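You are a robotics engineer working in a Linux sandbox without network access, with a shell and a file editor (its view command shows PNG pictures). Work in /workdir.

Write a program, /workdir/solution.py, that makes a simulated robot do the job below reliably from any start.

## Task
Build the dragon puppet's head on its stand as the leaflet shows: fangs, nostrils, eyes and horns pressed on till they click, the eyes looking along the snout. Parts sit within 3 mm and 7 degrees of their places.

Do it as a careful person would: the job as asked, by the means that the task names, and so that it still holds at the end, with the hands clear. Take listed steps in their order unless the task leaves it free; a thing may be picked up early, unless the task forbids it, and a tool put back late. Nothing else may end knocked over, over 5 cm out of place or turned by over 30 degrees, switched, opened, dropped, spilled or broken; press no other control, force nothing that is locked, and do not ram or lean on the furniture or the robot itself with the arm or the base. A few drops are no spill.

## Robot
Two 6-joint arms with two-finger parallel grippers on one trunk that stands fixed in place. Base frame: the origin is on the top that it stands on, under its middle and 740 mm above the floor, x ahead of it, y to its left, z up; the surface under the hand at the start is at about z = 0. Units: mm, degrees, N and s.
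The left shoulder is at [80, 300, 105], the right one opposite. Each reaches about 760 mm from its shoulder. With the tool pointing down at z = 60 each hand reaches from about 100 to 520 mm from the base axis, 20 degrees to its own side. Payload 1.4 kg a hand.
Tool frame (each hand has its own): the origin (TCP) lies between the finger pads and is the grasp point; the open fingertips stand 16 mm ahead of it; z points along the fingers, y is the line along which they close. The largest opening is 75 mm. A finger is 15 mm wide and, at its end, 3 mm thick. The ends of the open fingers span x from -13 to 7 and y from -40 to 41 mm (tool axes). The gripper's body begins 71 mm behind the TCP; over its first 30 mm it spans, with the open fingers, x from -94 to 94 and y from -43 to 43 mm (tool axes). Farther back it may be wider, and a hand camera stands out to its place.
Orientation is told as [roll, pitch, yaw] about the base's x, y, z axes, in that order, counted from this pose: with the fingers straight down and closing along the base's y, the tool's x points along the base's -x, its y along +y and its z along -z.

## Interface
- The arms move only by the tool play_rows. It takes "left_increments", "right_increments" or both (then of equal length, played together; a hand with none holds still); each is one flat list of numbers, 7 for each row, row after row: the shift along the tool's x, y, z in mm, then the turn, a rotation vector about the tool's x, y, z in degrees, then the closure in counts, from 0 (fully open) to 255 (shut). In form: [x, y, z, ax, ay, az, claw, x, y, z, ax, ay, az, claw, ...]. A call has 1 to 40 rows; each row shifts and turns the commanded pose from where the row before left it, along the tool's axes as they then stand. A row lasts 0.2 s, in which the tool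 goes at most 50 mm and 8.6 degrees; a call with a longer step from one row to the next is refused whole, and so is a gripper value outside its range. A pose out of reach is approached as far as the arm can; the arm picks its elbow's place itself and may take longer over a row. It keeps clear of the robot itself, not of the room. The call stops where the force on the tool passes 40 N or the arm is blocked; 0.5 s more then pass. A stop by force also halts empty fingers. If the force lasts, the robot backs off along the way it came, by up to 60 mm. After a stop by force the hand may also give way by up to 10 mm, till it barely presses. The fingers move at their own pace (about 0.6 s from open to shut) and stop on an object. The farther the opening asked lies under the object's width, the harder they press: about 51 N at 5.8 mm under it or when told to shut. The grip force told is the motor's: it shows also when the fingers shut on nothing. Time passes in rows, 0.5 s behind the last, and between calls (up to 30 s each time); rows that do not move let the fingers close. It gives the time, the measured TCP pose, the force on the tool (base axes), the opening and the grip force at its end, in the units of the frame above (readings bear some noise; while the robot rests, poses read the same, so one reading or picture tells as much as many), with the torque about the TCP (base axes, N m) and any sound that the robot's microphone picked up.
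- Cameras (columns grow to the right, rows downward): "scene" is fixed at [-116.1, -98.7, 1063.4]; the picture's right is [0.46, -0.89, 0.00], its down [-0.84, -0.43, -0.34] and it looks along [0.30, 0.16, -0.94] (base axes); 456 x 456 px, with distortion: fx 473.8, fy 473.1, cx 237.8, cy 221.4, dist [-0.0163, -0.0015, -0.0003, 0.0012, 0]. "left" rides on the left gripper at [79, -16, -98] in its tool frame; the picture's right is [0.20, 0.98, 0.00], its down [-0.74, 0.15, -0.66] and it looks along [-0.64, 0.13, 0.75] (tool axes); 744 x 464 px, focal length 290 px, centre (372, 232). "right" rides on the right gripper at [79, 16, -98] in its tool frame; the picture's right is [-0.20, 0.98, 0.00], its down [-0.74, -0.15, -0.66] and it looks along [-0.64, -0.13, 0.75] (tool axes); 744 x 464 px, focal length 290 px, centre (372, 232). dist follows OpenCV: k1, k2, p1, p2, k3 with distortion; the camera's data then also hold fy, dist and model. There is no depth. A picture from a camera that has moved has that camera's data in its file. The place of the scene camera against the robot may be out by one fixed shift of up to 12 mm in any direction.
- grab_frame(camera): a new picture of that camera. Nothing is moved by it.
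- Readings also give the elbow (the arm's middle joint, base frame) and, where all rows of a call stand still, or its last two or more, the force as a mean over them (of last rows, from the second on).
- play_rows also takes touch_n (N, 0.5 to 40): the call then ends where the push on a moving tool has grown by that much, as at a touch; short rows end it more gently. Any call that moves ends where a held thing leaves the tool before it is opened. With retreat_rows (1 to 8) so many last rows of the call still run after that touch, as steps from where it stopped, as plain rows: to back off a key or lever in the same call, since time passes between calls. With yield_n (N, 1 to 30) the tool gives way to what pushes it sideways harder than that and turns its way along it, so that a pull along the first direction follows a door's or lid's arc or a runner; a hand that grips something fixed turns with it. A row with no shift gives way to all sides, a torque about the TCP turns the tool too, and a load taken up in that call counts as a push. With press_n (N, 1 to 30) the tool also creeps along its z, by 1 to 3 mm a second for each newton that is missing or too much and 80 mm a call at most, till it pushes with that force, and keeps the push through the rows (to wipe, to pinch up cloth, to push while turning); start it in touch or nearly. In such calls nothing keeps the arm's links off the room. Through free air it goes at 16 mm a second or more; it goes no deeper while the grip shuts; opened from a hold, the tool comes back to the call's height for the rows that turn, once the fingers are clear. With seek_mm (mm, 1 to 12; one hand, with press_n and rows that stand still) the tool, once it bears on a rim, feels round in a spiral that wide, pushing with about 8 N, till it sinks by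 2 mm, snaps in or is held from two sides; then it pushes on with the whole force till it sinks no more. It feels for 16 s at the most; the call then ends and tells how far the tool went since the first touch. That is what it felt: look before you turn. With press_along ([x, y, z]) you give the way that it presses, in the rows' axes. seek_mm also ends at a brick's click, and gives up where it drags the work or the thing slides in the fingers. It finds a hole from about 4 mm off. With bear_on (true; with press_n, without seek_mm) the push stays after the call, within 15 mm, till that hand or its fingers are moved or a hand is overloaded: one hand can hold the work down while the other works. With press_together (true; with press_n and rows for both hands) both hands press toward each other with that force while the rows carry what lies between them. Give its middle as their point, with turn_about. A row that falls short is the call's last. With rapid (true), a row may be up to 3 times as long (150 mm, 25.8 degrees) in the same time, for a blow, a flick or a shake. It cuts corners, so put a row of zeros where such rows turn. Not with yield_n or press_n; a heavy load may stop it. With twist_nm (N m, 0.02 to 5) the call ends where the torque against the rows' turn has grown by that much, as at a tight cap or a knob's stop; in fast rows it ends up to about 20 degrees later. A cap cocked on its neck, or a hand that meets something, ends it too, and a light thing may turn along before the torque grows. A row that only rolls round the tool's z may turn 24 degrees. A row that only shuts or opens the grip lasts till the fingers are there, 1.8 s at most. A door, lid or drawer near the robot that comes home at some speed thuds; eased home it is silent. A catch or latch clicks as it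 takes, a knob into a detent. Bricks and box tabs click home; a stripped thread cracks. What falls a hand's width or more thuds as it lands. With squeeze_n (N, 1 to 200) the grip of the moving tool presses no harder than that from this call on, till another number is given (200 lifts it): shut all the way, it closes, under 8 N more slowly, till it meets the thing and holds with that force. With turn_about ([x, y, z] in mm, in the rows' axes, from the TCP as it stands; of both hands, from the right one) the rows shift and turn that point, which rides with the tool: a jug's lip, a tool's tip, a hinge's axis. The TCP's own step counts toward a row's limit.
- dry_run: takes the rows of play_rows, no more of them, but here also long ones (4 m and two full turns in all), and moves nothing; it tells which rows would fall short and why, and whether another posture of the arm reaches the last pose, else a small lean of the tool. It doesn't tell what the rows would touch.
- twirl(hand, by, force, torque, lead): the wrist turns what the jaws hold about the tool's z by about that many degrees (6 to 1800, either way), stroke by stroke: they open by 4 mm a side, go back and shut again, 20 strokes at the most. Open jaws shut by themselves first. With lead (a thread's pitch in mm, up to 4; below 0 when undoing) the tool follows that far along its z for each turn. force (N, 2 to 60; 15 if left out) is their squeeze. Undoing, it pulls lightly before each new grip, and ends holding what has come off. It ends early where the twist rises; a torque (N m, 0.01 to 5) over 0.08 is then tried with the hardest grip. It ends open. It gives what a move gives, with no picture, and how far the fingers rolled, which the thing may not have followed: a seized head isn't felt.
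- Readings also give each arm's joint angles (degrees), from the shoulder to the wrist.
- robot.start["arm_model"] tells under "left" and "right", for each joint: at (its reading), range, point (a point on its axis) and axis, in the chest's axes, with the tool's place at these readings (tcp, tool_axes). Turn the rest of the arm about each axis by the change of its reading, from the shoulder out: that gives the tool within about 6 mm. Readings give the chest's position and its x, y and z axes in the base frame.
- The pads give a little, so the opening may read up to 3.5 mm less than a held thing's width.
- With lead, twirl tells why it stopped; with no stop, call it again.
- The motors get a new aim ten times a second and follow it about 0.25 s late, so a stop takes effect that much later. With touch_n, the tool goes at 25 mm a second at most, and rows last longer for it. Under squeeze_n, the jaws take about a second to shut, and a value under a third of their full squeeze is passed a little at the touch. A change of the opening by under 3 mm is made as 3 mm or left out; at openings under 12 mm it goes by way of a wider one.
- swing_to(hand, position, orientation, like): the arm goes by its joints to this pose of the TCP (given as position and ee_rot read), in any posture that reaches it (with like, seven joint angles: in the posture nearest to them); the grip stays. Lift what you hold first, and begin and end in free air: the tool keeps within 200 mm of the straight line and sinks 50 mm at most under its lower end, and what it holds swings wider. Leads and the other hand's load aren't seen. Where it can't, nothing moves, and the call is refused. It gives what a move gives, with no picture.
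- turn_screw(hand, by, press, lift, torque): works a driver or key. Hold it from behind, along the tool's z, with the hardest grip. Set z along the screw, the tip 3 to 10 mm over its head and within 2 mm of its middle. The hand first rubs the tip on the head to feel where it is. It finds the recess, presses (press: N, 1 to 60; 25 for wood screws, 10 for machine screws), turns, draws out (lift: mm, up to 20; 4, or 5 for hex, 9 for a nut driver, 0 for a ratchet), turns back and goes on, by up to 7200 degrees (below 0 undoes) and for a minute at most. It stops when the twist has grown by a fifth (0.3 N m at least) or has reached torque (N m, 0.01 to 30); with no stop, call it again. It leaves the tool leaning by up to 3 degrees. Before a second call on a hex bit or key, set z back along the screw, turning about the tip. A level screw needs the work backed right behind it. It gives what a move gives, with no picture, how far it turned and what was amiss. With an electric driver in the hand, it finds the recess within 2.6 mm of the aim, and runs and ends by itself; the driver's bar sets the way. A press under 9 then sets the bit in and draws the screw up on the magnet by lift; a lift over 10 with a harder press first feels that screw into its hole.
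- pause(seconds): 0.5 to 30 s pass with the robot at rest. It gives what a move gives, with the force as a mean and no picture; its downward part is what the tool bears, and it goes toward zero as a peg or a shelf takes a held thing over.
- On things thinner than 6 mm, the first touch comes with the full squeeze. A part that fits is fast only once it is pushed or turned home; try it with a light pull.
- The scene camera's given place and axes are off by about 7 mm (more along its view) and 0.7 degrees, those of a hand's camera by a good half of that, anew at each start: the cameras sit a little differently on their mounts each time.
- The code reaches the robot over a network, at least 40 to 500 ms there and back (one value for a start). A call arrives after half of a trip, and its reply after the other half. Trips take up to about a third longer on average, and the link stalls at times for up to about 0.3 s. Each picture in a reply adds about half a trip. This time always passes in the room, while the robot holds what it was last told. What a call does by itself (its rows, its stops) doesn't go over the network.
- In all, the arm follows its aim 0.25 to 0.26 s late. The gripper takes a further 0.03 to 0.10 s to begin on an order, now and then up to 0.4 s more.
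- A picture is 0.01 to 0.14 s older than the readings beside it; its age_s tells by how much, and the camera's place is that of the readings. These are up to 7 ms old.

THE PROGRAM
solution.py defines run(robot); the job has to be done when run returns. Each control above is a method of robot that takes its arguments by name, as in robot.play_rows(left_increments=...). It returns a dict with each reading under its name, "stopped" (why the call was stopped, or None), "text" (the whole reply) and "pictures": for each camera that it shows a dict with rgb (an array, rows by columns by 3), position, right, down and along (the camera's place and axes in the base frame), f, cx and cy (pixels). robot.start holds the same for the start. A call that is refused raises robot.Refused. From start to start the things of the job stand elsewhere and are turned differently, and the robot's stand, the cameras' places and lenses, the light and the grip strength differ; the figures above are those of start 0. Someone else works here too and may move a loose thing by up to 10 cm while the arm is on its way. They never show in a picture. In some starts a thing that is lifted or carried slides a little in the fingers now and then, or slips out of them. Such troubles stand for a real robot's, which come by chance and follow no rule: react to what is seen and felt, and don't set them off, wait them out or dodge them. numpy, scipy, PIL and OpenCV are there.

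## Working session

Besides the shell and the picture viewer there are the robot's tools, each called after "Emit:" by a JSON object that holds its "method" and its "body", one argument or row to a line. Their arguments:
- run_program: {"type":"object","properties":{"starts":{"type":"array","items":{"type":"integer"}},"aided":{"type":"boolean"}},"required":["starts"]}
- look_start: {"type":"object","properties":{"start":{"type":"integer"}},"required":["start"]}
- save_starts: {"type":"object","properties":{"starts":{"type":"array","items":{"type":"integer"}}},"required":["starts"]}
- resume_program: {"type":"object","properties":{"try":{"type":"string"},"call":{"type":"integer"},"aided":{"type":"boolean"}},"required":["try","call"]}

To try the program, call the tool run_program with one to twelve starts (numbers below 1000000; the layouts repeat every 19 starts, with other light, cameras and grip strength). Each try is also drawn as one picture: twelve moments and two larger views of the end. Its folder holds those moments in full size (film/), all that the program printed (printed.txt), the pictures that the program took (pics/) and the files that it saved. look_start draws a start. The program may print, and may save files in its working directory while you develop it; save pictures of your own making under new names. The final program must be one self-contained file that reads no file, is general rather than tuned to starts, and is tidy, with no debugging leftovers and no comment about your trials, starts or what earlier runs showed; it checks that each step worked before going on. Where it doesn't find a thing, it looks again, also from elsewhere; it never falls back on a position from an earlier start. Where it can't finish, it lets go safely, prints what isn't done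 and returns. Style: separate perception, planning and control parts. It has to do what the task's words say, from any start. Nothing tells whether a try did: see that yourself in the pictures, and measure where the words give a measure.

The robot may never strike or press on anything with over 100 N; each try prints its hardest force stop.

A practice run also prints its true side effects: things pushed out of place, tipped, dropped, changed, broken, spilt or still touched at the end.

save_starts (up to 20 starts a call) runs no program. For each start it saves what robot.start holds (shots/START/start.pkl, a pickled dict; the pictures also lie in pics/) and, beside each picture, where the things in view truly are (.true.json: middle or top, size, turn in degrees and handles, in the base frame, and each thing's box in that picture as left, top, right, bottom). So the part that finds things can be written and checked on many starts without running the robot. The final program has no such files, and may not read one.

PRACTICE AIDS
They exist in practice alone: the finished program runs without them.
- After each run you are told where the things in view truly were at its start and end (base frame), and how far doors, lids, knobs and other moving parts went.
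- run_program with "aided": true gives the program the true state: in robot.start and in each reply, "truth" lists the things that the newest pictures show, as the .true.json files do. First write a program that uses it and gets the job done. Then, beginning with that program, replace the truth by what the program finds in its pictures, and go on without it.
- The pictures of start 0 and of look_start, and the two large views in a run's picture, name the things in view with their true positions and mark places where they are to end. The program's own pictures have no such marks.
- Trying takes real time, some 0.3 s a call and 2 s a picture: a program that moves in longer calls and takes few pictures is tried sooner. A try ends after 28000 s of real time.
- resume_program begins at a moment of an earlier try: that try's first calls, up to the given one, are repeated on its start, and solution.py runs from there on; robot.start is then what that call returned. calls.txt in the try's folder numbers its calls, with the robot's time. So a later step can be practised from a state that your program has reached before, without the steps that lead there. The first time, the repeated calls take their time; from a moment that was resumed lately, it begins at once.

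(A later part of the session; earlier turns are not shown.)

Emit:
{"method": "run_program", "body": {
  "starts": [1008,1009,1010,1011,1012,1013,1014,1016,1017,1018,1022,1025],
  "aided": false
}}

```text
start 1008: the program ran to its end; ended at 4114 s after 1656 calls; force stops 0; side effects: none; picture: runs/035_start1008/film.png
truly, at the start (base frame, mm): lower jaw middle [345.0, 272.0, 28.0], turned -90.0 degrees; red tongue middle [205.0, 277.0, 14.0], turned 124.0 degrees; dragon skull middle [478.0, 359.0, 38.0], turned -61.0 degrees; yellow locking pin middle [177.0, -183.0, 11.0], turned 95.0 degrees; orange snout crest middle [410.0, -245.0, 31.0], turned -90.0 degrees; red neck frill middle [465.0, -295.0, 48.0], turned -90.0 degrees; purple ear middle [410.0, -320.0, 36.0], turned -90.0 degrees; purple ear middle [410.0, -370.0, 36.0], turned -90.0 degrees; white fang middle [281.0, -52.0, 15.0], turned 24.0 degrees; white fang middle [255.0, -61.0, 15.0], turned -7.0 degrees; white fang middle [234.0, 195.0, 15.0], turned 72.0 degrees; white fang middle [192.0, -68.0, 8.0], turned -120.0 degrees; lime nostril middle [338.0, -341.0, 15.0], turned -139.0 degrees; round eye middle [208.0, -396.0, 22.0], turned -155.0 degrees; yellow horn middle [333.0, -464.0, 6.0], turned 127.0 degrees; round eye middle [371.0, -279.0, 22.0], turned 8.0 degrees
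truly, at the end (base frame, mm): lower jaw middle [411.0, 210.0, 49.0], turned -59.0 degrees; dragon skull middle [438.0, 232.0, 48.0], turned -59.0 degrees; yellow locking pin middle [469.0, 134.0, 46.0], turned 11.0 degrees; red neck frill middle [372.0, -75.0, 21.0], turned 179.0 degrees; round eye middle [473.0, 251.0, 59.0], turned -59.0 degrees; yellow horn middle [504.0, 224.0, 54.0], turned 113.0 degrees
Trying anew: the skull is not in the grip.
Trying anew: the right arm has met something.
Trying anew: the right arm was stopped: stopped in row 15 (right hand): the held thing left the tool; the commanded pose is now the measured one.
Trying anew: no way to get at the frill.
Trying anew: no way to get at the frill.
Trying anew: no way to get at the frill.
Trying anew: no way to get at the frill.
Trying anew: no way to get at the frill.
Trying anew: no way to get at the frill.
Trying anew: no way to get at the frill.
Trying anew: no way to get at the frill.
Trying anew: no way to get at the frill.
Trying anew: no way to get at the frill.
Trying anew: no way to get at the frill.
Trying anew: no way to get at the frill.
Trying anew: no way to get at the frill.
Trying anew: no way to get at the frill.
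Trying anew: no way to get at the frill.
Trying anew: no way to get at the frill.
Trying anew: no way to get at the frill.
Trying anew: no way to get at the frill.
Giving up: the frill is not in place. Not done: frill.

start 1009: the program ran to its end; ended at 3880 s after 1667 calls; force stops 0; side effects: none; picture: runs/035_start1009/film.png
truly, at the start (base frame, mm): lower jaw middle [345.0, 472.0, 28.0], turned -90.0 degrees; red tongue middle [216.0, 524.0, 14.0], turned 165.0 degrees; dragon skull middle [440.0, 479.0, 44.0], turned -90.0 degrees; yellow locking pin middle [298.0, 55.0, 15.0], turned 4.0 degrees; orange snout crest middle [410.0, -45.0, 31.0], turned -90.0 degrees; red neck frill middle [465.0, -95.0, 48.0], turned -90.0 degrees; purple ear middle [410.0, -120.0, 36.0], turned -90.0 degrees; purple ear middle [410.0, -170.0, 36.0], turned -90.0 degrees; white fang middle [188.0, 443.0, 6.0], turned 30.0 degrees; white fang middle [246.0, 101.0, 15.0], turned 23.0 degrees; white fang middle [275.0, 457.0, 15.0], turned 83.0 degrees; white fang middle [215.0, 96.0, 15.0], turned -24.0 degrees; lime nostril middle [298.0, -140.0, 15.0], turned -81.0 degrees; round eye middle [211.0, -283.0, 12.0], turned 159.0 degrees; yellow horn middle [155.0, -26.0, 6.0], turned -178.0 degrees; lime nostril middle [345.0, -37.0, 15.0], turned 94.0 degrees
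truly, at the end (base frame, mm): lower jaw middle [370.0, 187.0, 83.0], turned -90.0 degrees; red tongue middle [370.0, 262.0, 87.0], turned -90.0 degrees; dragon skull middle [371.0, 191.0, 117.0], turned -90.0 degrees; yellow locking pin middle [358.0, 92.0, 92.0], turned -89.0 degrees; orange snout crest middle [372.0, 253.0, 133.0], turned -90.0 degrees; red neck frill middle [370.0, 80.0, 168.0], turned 179.0 degrees; purple ear middle [388.0, 117.0, 156.0], turned -90.0 degrees; purple ear middle [353.0, 117.0, 156.0], turned -91.0 degrees; white fang middle [354.0, 283.0, 91.0], turned -5.0 degrees; lime nostril middle [359.0, 297.0, 130.0], turned -105.0 degrees; round eye middle [386.0, 190.0, 155.0], turned -90.0 degrees; yellow horn middle [388.0, 151.0, 168.0], turned -73.0 degrees; lime nostril middle [384.0, 296.0, 130.0], turned 128.0 degrees; round eye middle [356.0, 191.0, 155.0], turned -91.0 degrees; yellow horn middle [354.0, 152.0, 168.0], turned -133.0 degrees
Trying anew: the left arm has met something.
Trying anew: the left arm has met something.
Trying anew: the right arm has met something.
Trying anew: the left arm is held back.
Trying anew: no clear path.
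The head is built.

start 1010: the program ran to its end; ended at 3510 s after 1403 calls; force stops 0; side effects: none; picture: runs/035_start1010/film.png
truly, at the start (base frame, mm): lower jaw middle [345.0, 372.0, 28.0], turned -90.0 degrees; red tongue middle [234.0, 414.0, 14.0], turned -147.0 degrees; dragon skull middle [440.0, 379.0, 44.0], turned -90.0 degrees; yellow locking pin middle [247.0, -95.0, 15.0], turned 152.0 degrees; orange snout crest middle [410.0, -145.0, 31.0], turned -90.0 degrees; red neck frill middle [465.0, -195.0, 48.0], turned -90.0 degrees; purple ear middle [410.0, -220.0, 36.0], turned -90.0 degrees; purple ear middle [410.0, -270.0, 36.0], turned -90.0 degrees; white fang middle [288.0, 294.0, 15.0], turned 67.0 degrees; white fang middle [219.0, 345.0, 15.0], turned -20.0 degrees; white fang middle [261.0, 12.0, 15.0], turned -44.0 degrees; white fang middle [202.0, 53.0, 15.0], turned 87.0 degrees; lime nostril middle [265.0, -172.0, 15.0], turned 176.0 degrees; round eye middle [133.0, -191.0, 13.0], turned 69.0 degrees; yellow horn middle [344.0, -186.0, 15.0], turned 74.0 degrees; lime nostril middle [138.0, -246.0, 6.0], turned 8.0 degrees
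truly, at the end (base frame, mm): lower jaw middle [371.0, 87.0, 83.0], turned -90.0 degrees; dragon skull middle [371.0, 91.0, 117.0], turned -90.0 degrees; yellow locking pin middle [359.0, -8.0, 92.0], turned 61.0 degrees; orange snout crest middle [371.0, 152.0, 133.0], turned -90.0 degrees; red neck frill middle [371.0, -18.0, 168.0], turned -180.0 degrees; purple ear middle [389.0, 17.0, 156.0], turned -90.0 degrees; purple ear middle [353.0, 16.0, 156.0], turned -90.0 degrees; lime nostril middle [358.0, 197.0, 130.0], turned -76.0 degrees; round eye middle [356.0, 91.0, 155.0], turned -92.0 degrees; yellow horn middle [388.0, 52.0, 168.0], turned 134.0 degrees; lime nostril middle [383.0, 197.0, 130.0], turned 68.0 degrees; round eye middle [386.0, 91.0, 155.0], turned -90.0 degrees; yellow horn middle [354.0, 52.0, 168.0], turned 155.0 degrees
The head is built.

start 1011: the program ran to its end; ended at 3349 s after 1464 calls; force stops 0; side effects: none; picture: runs/035_start1011/film.png
truly, at the start (base frame, mm): lower jaw middle [338.0, 547.0, 28.0], turned -79.0 degrees; red tongue middle [196.0, 488.0, 14.0], turned 161.0 degrees; dragon skull middle [440.0, 479.0, 44.0], turned -90.0 degrees; yellow locking pin middle [207.0, 115.0, 14.0], turned 41.0 degrees; orange snout crest middle [410.0, -45.0, 31.0], turned -90.0 degrees; red neck frill middle [465.0, -95.0, 48.0], turned -90.0 degrees; purple ear middle [410.0, -120.0, 36.0], turned -90.0 degrees; purple ear middle [410.0, -170.0, 36.0], turned -90.0 degrees; white fang middle [213.0, 429.0, 15.0], turned 86.0 degrees; white fang middle [257.0, 121.0, 15.0], turned 62.0 degrees; white fang middle [294.0, 150.0, 15.0], turned -50.0 degrees; white fang middle [307.0, 389.0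, 15.0], turned 60.0 degrees; lime nostril middle [297.0, 2.0, 15.0], turned 11.0 degrees; round eye middle [111.0, -57.0, 13.0], turned 75.0 degrees; yellow horn middle [386.0, -131.0, 15.0], turned 18.0 degrees; lime nostril middle [292.0, -221.0, 15.0], turned -4.0 degrees
truly, at the end (base frame, mm): lower jaw middle [371.0, 187.0, 83.0], turned -90.0 degrees; red tongue middle [371.0, 263.0, 87.0], turned -91.0 degrees; dragon skull middle [371.0, 191.0, 117.0], turned -90.0 degrees; yellow locking pin middle [360.0, 93.0, 92.0], turned -90.0 degrees; orange snout crest middle [371.0, 253.0, 133.0], turned 90.0 degrees; red neck frill middle [371.0, 81.0, 168.0], turned 180.0 degrees; purple ear middle [353.0, 118.0, 156.0], turned -90.0 degrees; purple ear middle [388.0, 118.0, 156.0], turned -90.0 degrees; white fang middle [354.0, 243.0, 91.0], turned -156.0 degrees; white fang middle [354.0, 283.0, 91.0], turned 177.0 degrees; lime nostril middle [384.0, 297.0, 130.0], turned 95.0 degrees; round eye middle [356.0, 191.0, 155.0], turned -90.0 degrees; yellow horn middle [354.0, 152.0, 168.0], turned -170.0 degrees; lime nostril middle [359.0, 297.0, 130.0], turned 23.0 degrees; round eye middle [386.0, 191.0, 155.0], turned -90.0 degrees; yellow horn middle [388.0, 152.0, 168.0], turned -171.0 degrees
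Trying anew: the tongue is not where it was.
Trying anew: the right arm was stopped: stopped in row 33 (right hand): the held thing left the tool; the commanded pose is now the measured one.
Trying anew: the horn is not in the grip.
The head is built.

start 1012: the program crashed; ended at 4346 s after 1908 calls; force stops 0; side effects: none; picture: runs/035_start1012/film.png
truly, at the start (base frame, mm): lower jaw middle [345.0, 372.0, 28.0], turned -90.0 degrees; red tongue middle [255.0, 425.0, 14.0], turned -90.0 degrees; dragon skull middle [515.0, 319.0, 34.0], turned 91.0 degrees; yellow locking pin middle [290.0, 19.0, 15.0], turned -157.0 degrees; orange snout crest middle [410.0, -145.0, 31.0], turned -90.0 degrees; red neck frill middle [465.0, -195.0, 48.0], turned -90.0 degrees; purple ear middle [410.0, -220.0, 36.0], turned -90.0 degrees; purple ear middle [410.0, -270.0, 36.0], turned -90.0 degrees; white fang middle [209.0, 333.0, 15.0], turned -39.0 degrees; white fang middle [183.0, -36.0, 6.0], turned -90.0 degrees; white fang middle [290.0, 404.0, 15.0], turned -67.0 degrees; white fang middle [250.0, 32.0, 15.0], turned 57.0 degrees; lime nostril middle [261.0, -279.0, 15.0], turned 7.0 degrees; round eye middle [380.0, -262.0, 22.0], turned -23.0 degrees; yellow horn middle [141.0, -178.0, 6.0], turned 172.0 degrees; lime nostril middle [241.0, -240.0, 15.0], turned 94.0 degrees
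truly, at the end (base frame, mm): lower jaw middle [403.0, 132.0, 83.0], turned -104.0 degrees; red tongue middle [421.0, 206.0, 87.0], turned -103.0 degrees; dragon skull middle [405.0, 135.0, 117.0], turned -104.0 degrees; yellow locking pin middle [339.0, 60.0, 25.0], turned -83.0 degrees; orange snout crest middle [421.0, 195.0, 133.0], turned -104.0 degrees; red neck frill middle [370.0, 6.0, 11.0], turned -2.0 degrees; purple ear middle [404.0, 59.0, 156.0], turned -104.0 degrees; purple ear middle [370.0, 68.0, 156.0], turned -104.0 degrees; white fang middle [432.0, 182.0, 91.0], turned -53.0 degrees; lime nostril middle [419.0, 241.0, 130.0], turned 53.0 degrees; round eye middle [391.0, 139.0, 155.0], turned -106.0 degrees; yellow horn middle [412.0, 93.0, 168.0], turned -114.0 degrees; lime nostril middle [444.0, 235.0, 130.0], turned 71.0 degrees; round eye middle [420.0, 132.0, 155.0], turned -105.0 degrees; yellow horn middle [379.0, 102.0, 168.0], turned -157.0 degrees; blue felt board middle [386.0, 140.0, 15.0], turned -103.0 degrees
Trying anew: the right arm would have to stretch too far.
Trying anew: the right arm has met something.
Trying anew: the frill is not where it was.
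Traceback (most recent call last):
  File "solution.py", line 3264, in fetch
    carry = planner.plan()
  File "solution.py", line 2547, in plan
    raise NoGrip(f"no way to carry the {self.kind}")
<run_path>.NoGrip: no way to carry the frill

During handling of the above exception, another exception occurred:

Traceback (most recent call last):
  File "solution.py", line 3484, in run
    builder.build()
    ~~~~~~~~~~~~~^^
  File "solution.py", line 3475, in build
    self.mount(seat)
    ~~~~~~~~~~^^^^^^
  File "solution.py", line 3414, in mount
    self.comes_off(self.advance, seat)
    ~~~~~~~~~~~~~~^^^^^^^^^^^^^^^^^^^^
  File "solution.py", line 3398, in comes_off
    step(*arguments)
    ~~~~^^^^^^^^^^^^
  File "solution.py", line 3386, in advance
    self.fetch(seat)
    ~~~~~~~~~~^^^^^^
  File "solution.py", line 3266, in fetch
    return self.nudge(body, *planner.plan_nudge())
                             ~~~~~~~~~~~~~~~~~~^^
  File "solution.py", line 2553, in plan_nudge
    for nudge in plan_nudge(space, self.body, self.world.ground)]
                 ~~~~~~~~~~^^^^^^^^^^^^^^^^^^^^^^^^^^^^^^^^^^^^^
  File "solution.py", line 2342, in plan_nudge
    ways, heights = ways[index], RANDOM.uniform(floor + 1, points[:, 2].max() - 1.6, count)
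                                 ~~~~~~~~~~~~~~^^^^^^^^^^^^^^^^^^^^^^^^^^^^^^^^^^^^^^^^^^^^
  File "numpy/random/_generator.pyx", line 1098, in numpy.random._generator.Generator.uniform
  File "numpy/random/_common.pyx", line 635, in numpy.random._common.cont
  File "numpy/random/_common.pyx", line 433, in numpy.random._common.check_constraint
ValueError: high - low < 0

start 1013: the program ran to its end; ended at 3225 s after 1515 calls; force stops 0; side effects: none; picture: runs/035_start1013/film.png
truly, at the start (base frame, mm): lower jaw middle [345.0, 372.0, 28.0], turned -90.0 degrees; red tongue middle [264.0, 396.0, 14.0], turned 77.0 degrees; dragon skull middle [440.0, 379.0, 44.0], turned -90.0 degrees; yellow locking pin middle [214.0, 2.0, 15.0], turned 2.0 degrees; orange snout crest middle [410.0, -145.0, 31.0], turned -90.0 degrees; red neck frill middle [465.0, -195.0, 48.0], turned -90.0 degrees; purple ear middle [410.0, -220.0, 36.0], turned -90.0 degrees; purple ear middle [410.0, -270.0, 36.0], turned -90.0 degrees; white fang middle [231.0, 300.0, 15.0], turned -36.0 degrees; white fang middle [205.0, 329.0, 15.0], turned -26.0 degrees; white fang middle [250.0, 170.0, 18.0], turned -90.0 degrees; lime nostril middle [340.0, -290.0, 15.0], turned -98.0 degrees; round eye middle [142.0, -192.0, 13.0], turned 153.0 degrees; yellow horn middle [155.0, -87.0, 6.0], turned 165.0 degrees; lime nostril middle [190.0, -250.0, 6.0], turned 111.0 degrees; round eye middle [331.0, -190.0, 22.0], turned -104.0 degrees
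truly, at the end (base frame, mm): lower jaw middle [370.0, 87.0, 83.0], turned -90.0 degrees; dragon skull middle [371.0, 92.0, 117.0], turned -90.0 degrees; yellow locking pin middle [359.0, -7.0, 92.0], turned -91.0 degrees; orange snout crest middle [371.0, 154.0, 133.0], turned 90.0 degrees; red neck frill middle [370.0, -20.0, 168.0], turned -180.0 degrees; purple ear middle [388.0, 17.0, 156.0], turned -91.0 degrees; purple ear middle [352.0, 18.0, 156.0], turned -91.0 degrees; lime nostril middle [384.0, 197.0, 130.0], turned -110.0 degrees; round eye middle [356.0, 92.0, 155.0], turned -92.0 degrees; yellow horn middle [388.0, 52.0, 168.0], turned 163.0 degrees; lime nostril middle [359.0, 198.0, 130.0], turned -21.0 degrees; round eye middle [386.0, 91.0, 155.0], turned -89.0 degrees; yellow horn middle [354.0, 53.0, 168.0], turned 164.0 degrees
Trying anew: the fang is not where it was.
Trying anew: the left arm has met something.
Trying anew: the left arm has met something.
Trying anew: the right arm does not get there.
The head is built.

start 1014: the program ran to its end; ended at 3159 s after 1409 calls; force stops 0; side effects: none; picture: runs/035_start1014/film.png
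truly, at the start (base frame, mm): lower jaw middle [345.0, 372.0, 28.0], turned -90.0 degrees; dragon skull middle [440.0, 379.0, 44.0], turned -90.0 degrees; yellow locking pin middle [292.0, -15.0, 15.0], turned -166.0 degrees; orange snout crest middle [410.0, -145.0, 31.0], turned -90.0 degrees; red neck frill middle [465.0, -195.0, 48.0], turned -90.0 degrees; purple ear middle [410.0, -220.0, 36.0], turned -90.0 degrees; purple ear middle [410.0, -270.0, 36.0], turned -90.0 degrees; white fang middle [287.0, 322.0, 15.0], turned 30.0 degrees; white fang middle [179.0, 20.0, 9.0], turned -120.0 degrees; white fang middle [250.0, 215.0, 18.0], turned -90.0 degrees; white fang middle [212.0, 329.0, 15.0], turned 28.0 degrees; lime nostril middle [375.0, -326.0, 15.0], turned 51.0 degrees; round eye middle [89.0, -164.0, 13.0], turned -78.0 degrees; yellow horn middle [219.0, -319.0, 16.0], turned -168.0 degrees; lime nostril middle [222.0, -249.0, 15.0], turned -53.0 degrees; round eye middle [319.0, -116.0, 22.0], turned -144.0 degrees
truly, at the end (base frame, mm): lower jaw middle [370.0, 87.0, 83.0], turned -90.0 degrees; red tongue middle [370.0, 163.0, 87.0], turned -89.0 degrees; dragon skull middle [371.0, 92.0, 117.0], turned -90.0 degrees; yellow locking pin middle [360.0, -7.0, 92.0], turned -90.0 degrees; orange snout crest middle [371.0, 153.0, 133.0], turned -90.0 degrees; red neck frill middle [371.0, -19.0, 168.0], turned -180.0 degrees; purple ear middle [389.0, 17.0, 156.0], turned -90.0 degrees; purple ear middle [353.0, 18.0, 156.0], turned -90.0 degrees; lime nostril middle [358.0, 198.0, 130.0], turned 15.0 degrees; round eye middle [356.0, 92.0, 155.0], turned -91.0 degrees; yellow horn middle [354.0, 53.0, 168.0], turned 174.0 degrees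; lime nostril middle [383.0, 198.0, 130.0], turned -11.0 degrees; round eye middle [386.0, 92.0, 155.0], turned -90.0 degrees; yellow horn middle [388.0, 53.0, 168.0], turned 160.0 degrees
Trying anew: the right arm is held back.
Trying anew: the nostril is not in the grip.
The head is built.

start 1016: the program ran to its end; ended at 3611 s after 1754 calls; force stops 0; side effects: none; picture: runs/035_start1016/film.png
truly, at the start (base frame, mm): lower jaw middle [345.0, 372.0, 28.0], turned -90.0 degrees; red tongue middle [207.0, 401.0, 14.0], turned 114.0 degrees; dragon skull middle [440.0, 379.0, 44.0], turned -90.0 degrees; yellow locking pin middle [271.0, 35.0, 15.0], turned -117.0 degrees; orange snout crest middle [410.0, -145.0, 31.0], turned -90.0 degrees; red neck frill middle [465.0, -195.0, 48.0], turned -90.0 degrees; purple ear middle [410.0, -220.0, 36.0], turned -90.0 degrees; purple ear middle [410.0, -270.0, 36.0], turned -90.0 degrees; white fang middle [260.0, 321.0, 15.0], turned -43.0 degrees; white fang middle [161.0, 37.0, 6.0], turned 138.0 degrees; white fang middle [281.0, 365.0, 15.0], turned 40.0 degrees; white fang middle [207.0, 292.0, 15.0], turned -58.0 degrees; lime nostril middle [187.0, -89.0, 6.0], turned 81.0 degrees; round eye middle [350.0, -142.0, 22.0], turned 43.0 degrees; yellow horn middle [303.0, -140.0, 15.0], turned -17.0 degrees; lime nostril middle [352.0, -255.0, 15.0], turned 10.0 degrees
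truly, at the end (base frame, mm): lower jaw middle [371.0, 87.0, 83.0], turned -90.0 degrees; dragon skull middle [372.0, 91.0, 117.0], turned -90.0 degrees; yellow locking pin middle [360.0, -8.0, 92.0], turned -91.0 degrees; orange snout crest middle [372.0, 153.0, 133.0], turned 90.0 degrees; red neck frill middle [371.0, -19.0, 168.0], turned -180.0 degrees; purple ear middle [389.0, 18.0, 156.0], turned -90.0 degrees; purple ear middle [353.0, 17.0, 156.0], turned -90.0 degrees; lime nostril middle [384.0, 197.0, 130.0], turned 106.0 degrees; round eye middle [387.0, 91.0, 155.0], turned -89.0 degrees; yellow horn middle [389.0, 52.0, 168.0], turned 156.0 degrees; lime nostril middle [359.0, 197.0, 130.0], turned -29.0 degrees; round eye middle [357.0, 91.0, 155.0], turned -91.0 degrees; yellow horn middle [355.0, 52.0, 168.0], turned 9.0 degrees
Trying anew: the pin does not go in.
Trying anew: the pin does not go in.
Trying anew: the right arm is held back.
The head is built.

start 1017: the program ran to its end; ended at 4058 s after 1739 calls; force stops 0; side effects: none; picture: runs/035_start1017/film.png
truly, at the start (base frame, mm): lower jaw middle [312.0, 320.0, 28.0], turned -78.0 degrees; red tongue middle [220.0, 329.0, 14.0], turned 92.0 degrees; dragon skull middle [440.0, 279.0, 44.0], turned -90.0 degrees; yellow locking pin middle [274.0, -140.0, 15.0], turned -78.0 degrees; orange snout crest middle [410.0, -245.0, 31.0], turned -90.0 degrees; red neck frill middle [465.0, -295.0, 48.0], turned -90.0 degrees; purple ear middle [410.0, -320.0, 36.0], turned -90.0 degrees; purple ear middle [410.0, -370.0, 36.0], turned -90.0 degrees; white fang middle [392.0, 365.0, 15.0], turned -39.0 degrees; white fang middle [221.0, -86.0,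 15.0], turned 105.0 degrees; lime nostril middle [318.0, -315.0, 15.0], turned 76.0 degrees; round eye middle [366.0, -418.0, 22.0], turned -7.0 degrees; yellow horn middle [281.0, -464.0, 6.0], turned -143.0 degrees; lime nostril middle [274.0, -303.0, 15.0], turned -141.0 degrees; round eye middle [217.0, -216.0, 22.0], turned -173.0 degrees; yellow horn middle [251.0, -262.0, 16.0], turned -78.0 degrees
truly, at the end (base frame, mm): lower jaw middle [370.0, -13.0, 83.0], turned -90.0 degrees; red tongue middle [370.0, 63.0, 87.0], turned -90.0 degrees; dragon skull middle [371.0, -9.0, 117.0], turned -90.0 degrees; yellow locking pin middle [359.0, -107.0, 92.0], turned -90.0 degrees; orange snout crest middle [371.0, 53.0, 133.0], turned -90.0 degrees; red neck frill middle [371.0, -120.0, 168.0], turned 180.0 degrees; purple ear middle [352.0, -83.0, 156.0], turned 89.0 degrees; purple ear middle [389.0, -83.0, 156.0], turned 90.0 degrees; white fang middle [387.0, 83.0, 91.0], turned 129.0 degrees; white fang middle [354.0, 43.0, 91.0], turned 161.0 degrees; white fang middle [354.0, 83.0, 91.0], turned 116.0 degrees; lime nostril middle [359.0, 97.0, 130.0], turned 52.0 degrees; round eye middle [356.0, -9.0, 155.0], turned -90.0 degrees; yellow horn middle [354.0, -48.0, 168.0], turned -8.0 degrees; lime nostril middle [384.0, 97.0, 130.0], turned 175.0 degrees; round eye middle [386.0, -9.0, 155.0], turned -89.0 degrees
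Trying anew: the fang is not where it was.
Trying anew: the fang is not where it was.
Trying anew: the left arm is held back.
Trying anew: the left arm has met something.
Trying anew: the left arm would have to stretch too far.
Trying anew: no way to get at the pin.
Trying anew: no way to get at the pin.
Trying anew: no way to get at the pin.
The head is built.

start 1018: the program ran to its end; ended at 3669 s after 1491 calls; force stops 0; side effects: none; picture: runs/035_start1018/film.png
truly, at the start (base frame, mm): lower jaw middle [345.0, 372.0, 28.0], turned -90.0 degrees; red tongue middle [255.0, 425.0, 14.0], turned -90.0 degrees; dragon skull middle [440.0, 379.0, 44.0], turned -90.0 degrees; yellow locking pin middle [320.0, -52.0, 15.0], turned -154.0 degrees; orange snout crest middle [410.0, -145.0, 31.0], turned -90.0 degrees; red neck frill middle [465.0, -195.0, 48.0], turned -90.0 degrees; purple ear middle [410.0, -220.0, 36.0], turned -90.0 degrees; purple ear middle [410.0, -270.0, 36.0], turned -90.0 degrees; lime nostril middle [365.0, -205.0, 15.0], turned 79.0 degrees; round eye middle [346.0, -168.0, 22.0], turned -166.0 degrees; yellow horn middle [217.0, -322.0, 16.0], turned -143.0 degrees; lime nostril middle [394.0, -327.0, 15.0], turned -126.0 degrees; round eye middle [325.0, -328.0, 22.0], turned 79.0 degrees; yellow horn middle [328.0, -272.0, 16.0], turned 1.0 degrees; head stand middle [370.0, 95.0, 42.0], turned -90.0 degrees; blue felt board middle [350.0, 95.0, 15.0], turned -90.0 degrees
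truly, at the end (base frame, mm): lower jaw middle [370.0, 87.0, 83.0], turned -90.0 degrees; dragon skull middle [370.0, 90.0, 117.0], turned -90.0 degrees; yellow locking pin middle [359.0, -8.0, 92.0], turned -90.0 degrees; orange snout crest middle [370.0, 152.0, 133.0], turned 90.0 degrees; red neck frill middle [371.0, -21.0, 168.0], turned -179.0 degrees; purple ear middle [389.0, 17.0, 156.0], turned -90.0 degrees; purple ear middle [353.0, 16.0, 156.0], turned -90.0 degrees; lime nostril middle [382.0, 196.0, 130.0], turned 68.0 degrees; round eye middle [355.0, 90.0, 155.0], turned -90.0 degrees; yellow horn middle [354.0, 51.0, 168.0], turned 169.0 degrees; lime nostril middle [357.0, 196.0, 130.0], turned -90.0 degrees; round eye middle [385.0, 90.0, 155.0], turned -90.0 degrees; yellow horn middle [388.0, 51.0, 168.0], turned 96.0 degrees
The head is built.

start 1022: the program ran to its end; ended at 3230 s after 1458 calls; force stops 0; side effects: none; picture: runs/035_start1022/film.png
truly, at the start (base frame, mm): lower jaw middle [368.0, 229.0, 28.0], turned -81.0 degrees; red tongue middle [255.0, 225.0, 14.0], turned -90.0 degrees; dragon skull middle [475.0, 182.0, 43.0], turned 83.0 degrees; yellow locking pin middle [269.0, -289.0, 15.0], turned 156.0 degrees; orange snout crest middle [410.0, -345.0, 31.0], turned -90.0 degrees; red neck frill middle [465.0, -395.0, 48.0], turned -90.0 degrees; purple ear middle [410.0, -420.0, 36.0], turned -90.0 degrees; purple ear middle [410.0, -470.0, 36.0], turned -90.0 degrees; white fang middle [224.0, 93.0, 15.0], turned 30.0 degrees; white fang middle [289.0, 152.0, 15.0], turned -29.0 degrees; white fang middle [193.0, -197.0, 6.0], turned -70.0 degrees; white fang middle [218.0,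 -160.0, 15.0], turned 80.0 degrees; lime nostril middle [202.0, -485.0, 15.0], turned -162.0 degrees; round eye middle [206.0, -286.0, 22.0], turned -54.0 degrees; yellow horn middle [386.0, -506.0, 15.0], turned -23.0 degrees; round eye middle [188.0, -380.0, 13.0], turned -180.0 degrees
truly, at the end (base frame, mm): lower jaw middle [370.0, -113.0, 83.0], turned -90.0 degrees; red tongue middle [370.0, -36.0, 87.0], turned -90.0 degrees; dragon skull middle [371.0, -108.0, 117.0], turned -90.0 degrees; yellow locking pin middle [360.0, -207.0, 92.0], turned -90.0 degrees; orange snout crest middle [371.0, -47.0, 133.0], turned -90.0 degrees; red neck frill middle [371.0, -219.0, 168.0], turned 0.0 degrees; purple ear middle [353.0, -182.0, 156.0], turned 90.0 degrees; purple ear middle [389.0, -182.0, 156.0], turned 90.0 degrees; white fang middle [387.0, -57.0, 91.0], turned -167.0 degrees; white fang middle [387.0, -17.0, 91.0], turned 120.0 degrees; white fang middle [354.0, -17.0, 91.0], turned -173.0 degrees; white fang middle [354.0, -57.0, 91.0], turned 163.0 degrees; lime nostril middle [384.0, -2.0, 130.0], turned -55.0 degrees; round eye middle [386.0, -108.0, 155.0], turned -92.0 degrees; yellow horn middle [354.0, -147.0, 168.0], turned 155.0 degrees; lime nostril middle [359.0, -2.0, 130.0], turned 51.0 degrees
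Trying anew: there is no room for a hand to push.
Trying anew: the right arm is held back.
Trying anew: the right arm has met something.
The head is built.

start 1025: the program ran to its end; ended at 4091 s after 1587 calls; force stops 0; side effects: none; picture: runs/035_start1025/film.png
truly, at the start (base frame, mm): lower jaw middle [345.0, 372.0, 28.0], turned -90.0 degrees; red tongue middle [255.0, 425.0, 14.0], turned -90.0 degrees; dragon skull middle [440.0, 379.0, 44.0], turned -90.0 degrees; yellow locking pin middle [302.0, -60.0, 15.0], turned 108.0 degrees; orange snout crest middle [410.0, -145.0, 31.0], turned -90.0 degrees; red neck frill middle [465.0, -195.0, 48.0], turned -90.0 degrees; purple ear middle [410.0, -220.0, 36.0], turned -90.0 degrees; purple ear middle [410.0, -270.0, 36.0], turned -90.0 degrees; white fang middle [203.0, 38.0, 15.0], turned -74.0 degrees; white fang middle [229.0, -1.0, 15.0], turned 19.0 degrees; white fang middle [241.0, 333.0, 15.0], turned 54.0 degrees; lime nostril middle [201.0, -217.0, 15.0], turned -135.0 degrees; round eye middle [289.0, -365.0, 13.0], turned 69.0 degrees; yellow horn middle [342.0, -335.0, 15.0], turned -33.0 degrees; lime nostril middle [353.0, -178.0, 15.0], turned 56.0 degrees; round eye middle [363.0, -271.0, 22.0], turned 57.0 degrees
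truly, at the end (base frame, mm): lower jaw middle [370.0, 87.0, 83.0], turned -90.0 degrees; red tongue middle [370.0, 163.0, 87.0], turned -90.0 degrees; dragon skull middle [370.0, 91.0, 117.0], turned -91.0 degrees; yellow locking pin middle [357.0, -8.0, 92.0], turned -93.0 degrees; orange snout crest middle [371.0, 152.0, 133.0], turned -91.0 degrees; red neck frill middle [369.0, -20.0, 168.0], turned 179.0 degrees; purple ear middle [387.0, 16.0, 156.0], turned -91.0 degrees; purple ear middle [351.0, 17.0, 156.0], turned -91.0 degrees; lime nostril middle [384.0, 197.0, 130.0], turned -147.0 degrees; round eye middle [385.0, 91.0, 155.0], turned -91.0 degrees; yellow horn middle [387.0, 52.0, 168.0], turned 142.0 degrees; lime nostril middle [359.0, 197.0, 130.0], turned 97.0 degrees; round eye middle [355.0, 91.0, 155.0], turned -90.0 degrees; yellow horn middle [353.0, 52.0, 168.0], turned -149.0 degrees
Trying anew: the fang is not where it was.
The head is built.
```

```bash
cd /workdir; ls; ls runs | tail -30; cat runs/035_start1008/printed.txt | head -60; echo ------; cat runs/035_start1012/printed.txt | head -60
```

```text
__pycache__
al.py
an1.py
an2.py
an3.py
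build.sh
ck.py
col0.py
crop.py
dev.py
devlog.py
devsrc.py
dv.py
e1.py
fit1.py
fit2.py
fit3.py
gen.py
gen2.py
kin.py
lg.py
lib0.py
lint.py
main0.py
mont.py
near.py
ortho.py
ov.py
p1.py
p2.py
p3.py
p4.py
p5.py
pc.py
pfit.py
pics
pkit.py
q1.py
rp.py
runs
s1.py
s2.py
s3.py
s4.py
s5.py
s6.py
s7.py
seg.py
sfm1.py
sfm2.py
shots
sim0.py
sl.py
solution.py
src
st.py
start0
sub.py
sv.py
t1.py
t2.py
t3.py
t4.py
tail_a.py
tail_b.py
tail_survey.py
tail_x.py
tmp
tr.py
v.py
x1.py
x2.py
x3.py
032_start3
032_start4
032_start6
032_start7
032_start9
033_start14
033_start18
033_start31
033_start38
033_start4
033_start43
033_start46
033_start48
033_start50
033_start51
033_start54
033_start55
034_start4
035_start1008
035_start1009
035_start1010
035_start1011
035_start1012
035_start1013
035_start1014
035_start1016
035_start1017
035_start1018
035_start1022
035_start1025
Trying anew: the skull is not in the grip.
Trying anew: the right arm has met something.
Trying anew: the right arm was stopped: stopped in row 15 (right hand): the held thing left the tool; the commanded pose is now the measured one.
Trying anew: no way to get at the frill.
Trying anew: no way to get at the frill.
Trying anew: no way to get at the frill.
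Trying anew: no way to get at the frill.
Trying anew: no way to get at the frill.
Trying anew: no way to get at the frill.
Trying anew: no way to get at the frill.
Trying anew: no way to get at the frill.
Trying anew: no way to get at the frill.
Trying anew: no way to get at the frill.
Trying anew: no way to get at the frill.
Trying anew: no way to get at the frill.
Trying anew: no way to get at the frill.
Trying anew: no way to get at the frill.
Trying anew: no way to get at the frill.
Trying anew: no way to get at the frill.
Trying anew: no way to get at the frill.
Trying anew: no way to get at the frill.
Giving up: the frill is not in place. Not done: frill.
------
Trying anew: the right arm would have to stretch too far.
Trying anew: the right arm has met something.
Trying anew: the frill is not where it was.
Traceback (most recent call last):
  File "solution.py", line 3264, in fetch
    carry = planner.plan()
  File "solution.py", line 2547, in plan
    raise NoGrip(f"no way to carry the {self.kind}")
<run_path>.NoGrip: no way to carry the frill

During handling of the above exception, another exception occurred:

Traceback (most recent call last):
  File "solution.py", line 3484, in run
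    builder.build()
    ~~~~~~~~~~~~~^^
  File "solution.py", line 3475, in build
    self.mount(seat)
    ~~~~~~~~~~^^^^^^
  File "solution.py", line 3414, in mount
    self.comes_off(self.advance, seat)
    ~~~~~~~~~~~~~~^^^^^^^^^^^^^^^^^^^^
  File "solution.py", line 3398, in comes_off
    step(*arguments)
    ~~~~^^^^^^^^^^^^
  File "solution.py", line 3386, in advance
    self.fetch(seat)
    ~~~~~~~~~~^^^^^^
  File "solution.py", line 3266, in fetch
    return self.nudge(body, *planner.plan_nudge())
                             ~~~~~~~~~~~~~~~~~~^^
  File "solution.py", line 2553, in plan_nudge
    for nudge in plan_nudge(space, self.body, self.world.ground)]
                 ~~~~~~~~~~^^^^^^^^^^^^^^^^^^^^^^^^^^^^^^^^^^^^^
  File "solution.py", line 2342, in plan_nudge
    ways, heights = ways[index], RANDOM.uniform(floor + 1, points[:, 2].max() - 1.6, count)
                                 ~~~~~~~~~~~~~~^^^^^^^^^^^^^^^^^^^^^^^^^^^^^^^^^^^^^^^^^^^^
  File "numpy/random/_generator.pyx", line 1098, in numpy.random._generator.Generator.uniform
  File "numpy/random/_common.pyx", line 635, in numpy.random._common.cont
  File "numpy/random/_common.pyx", line 433, in numpy.random._common.check_constraint
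ValueError: high - low < 0
```

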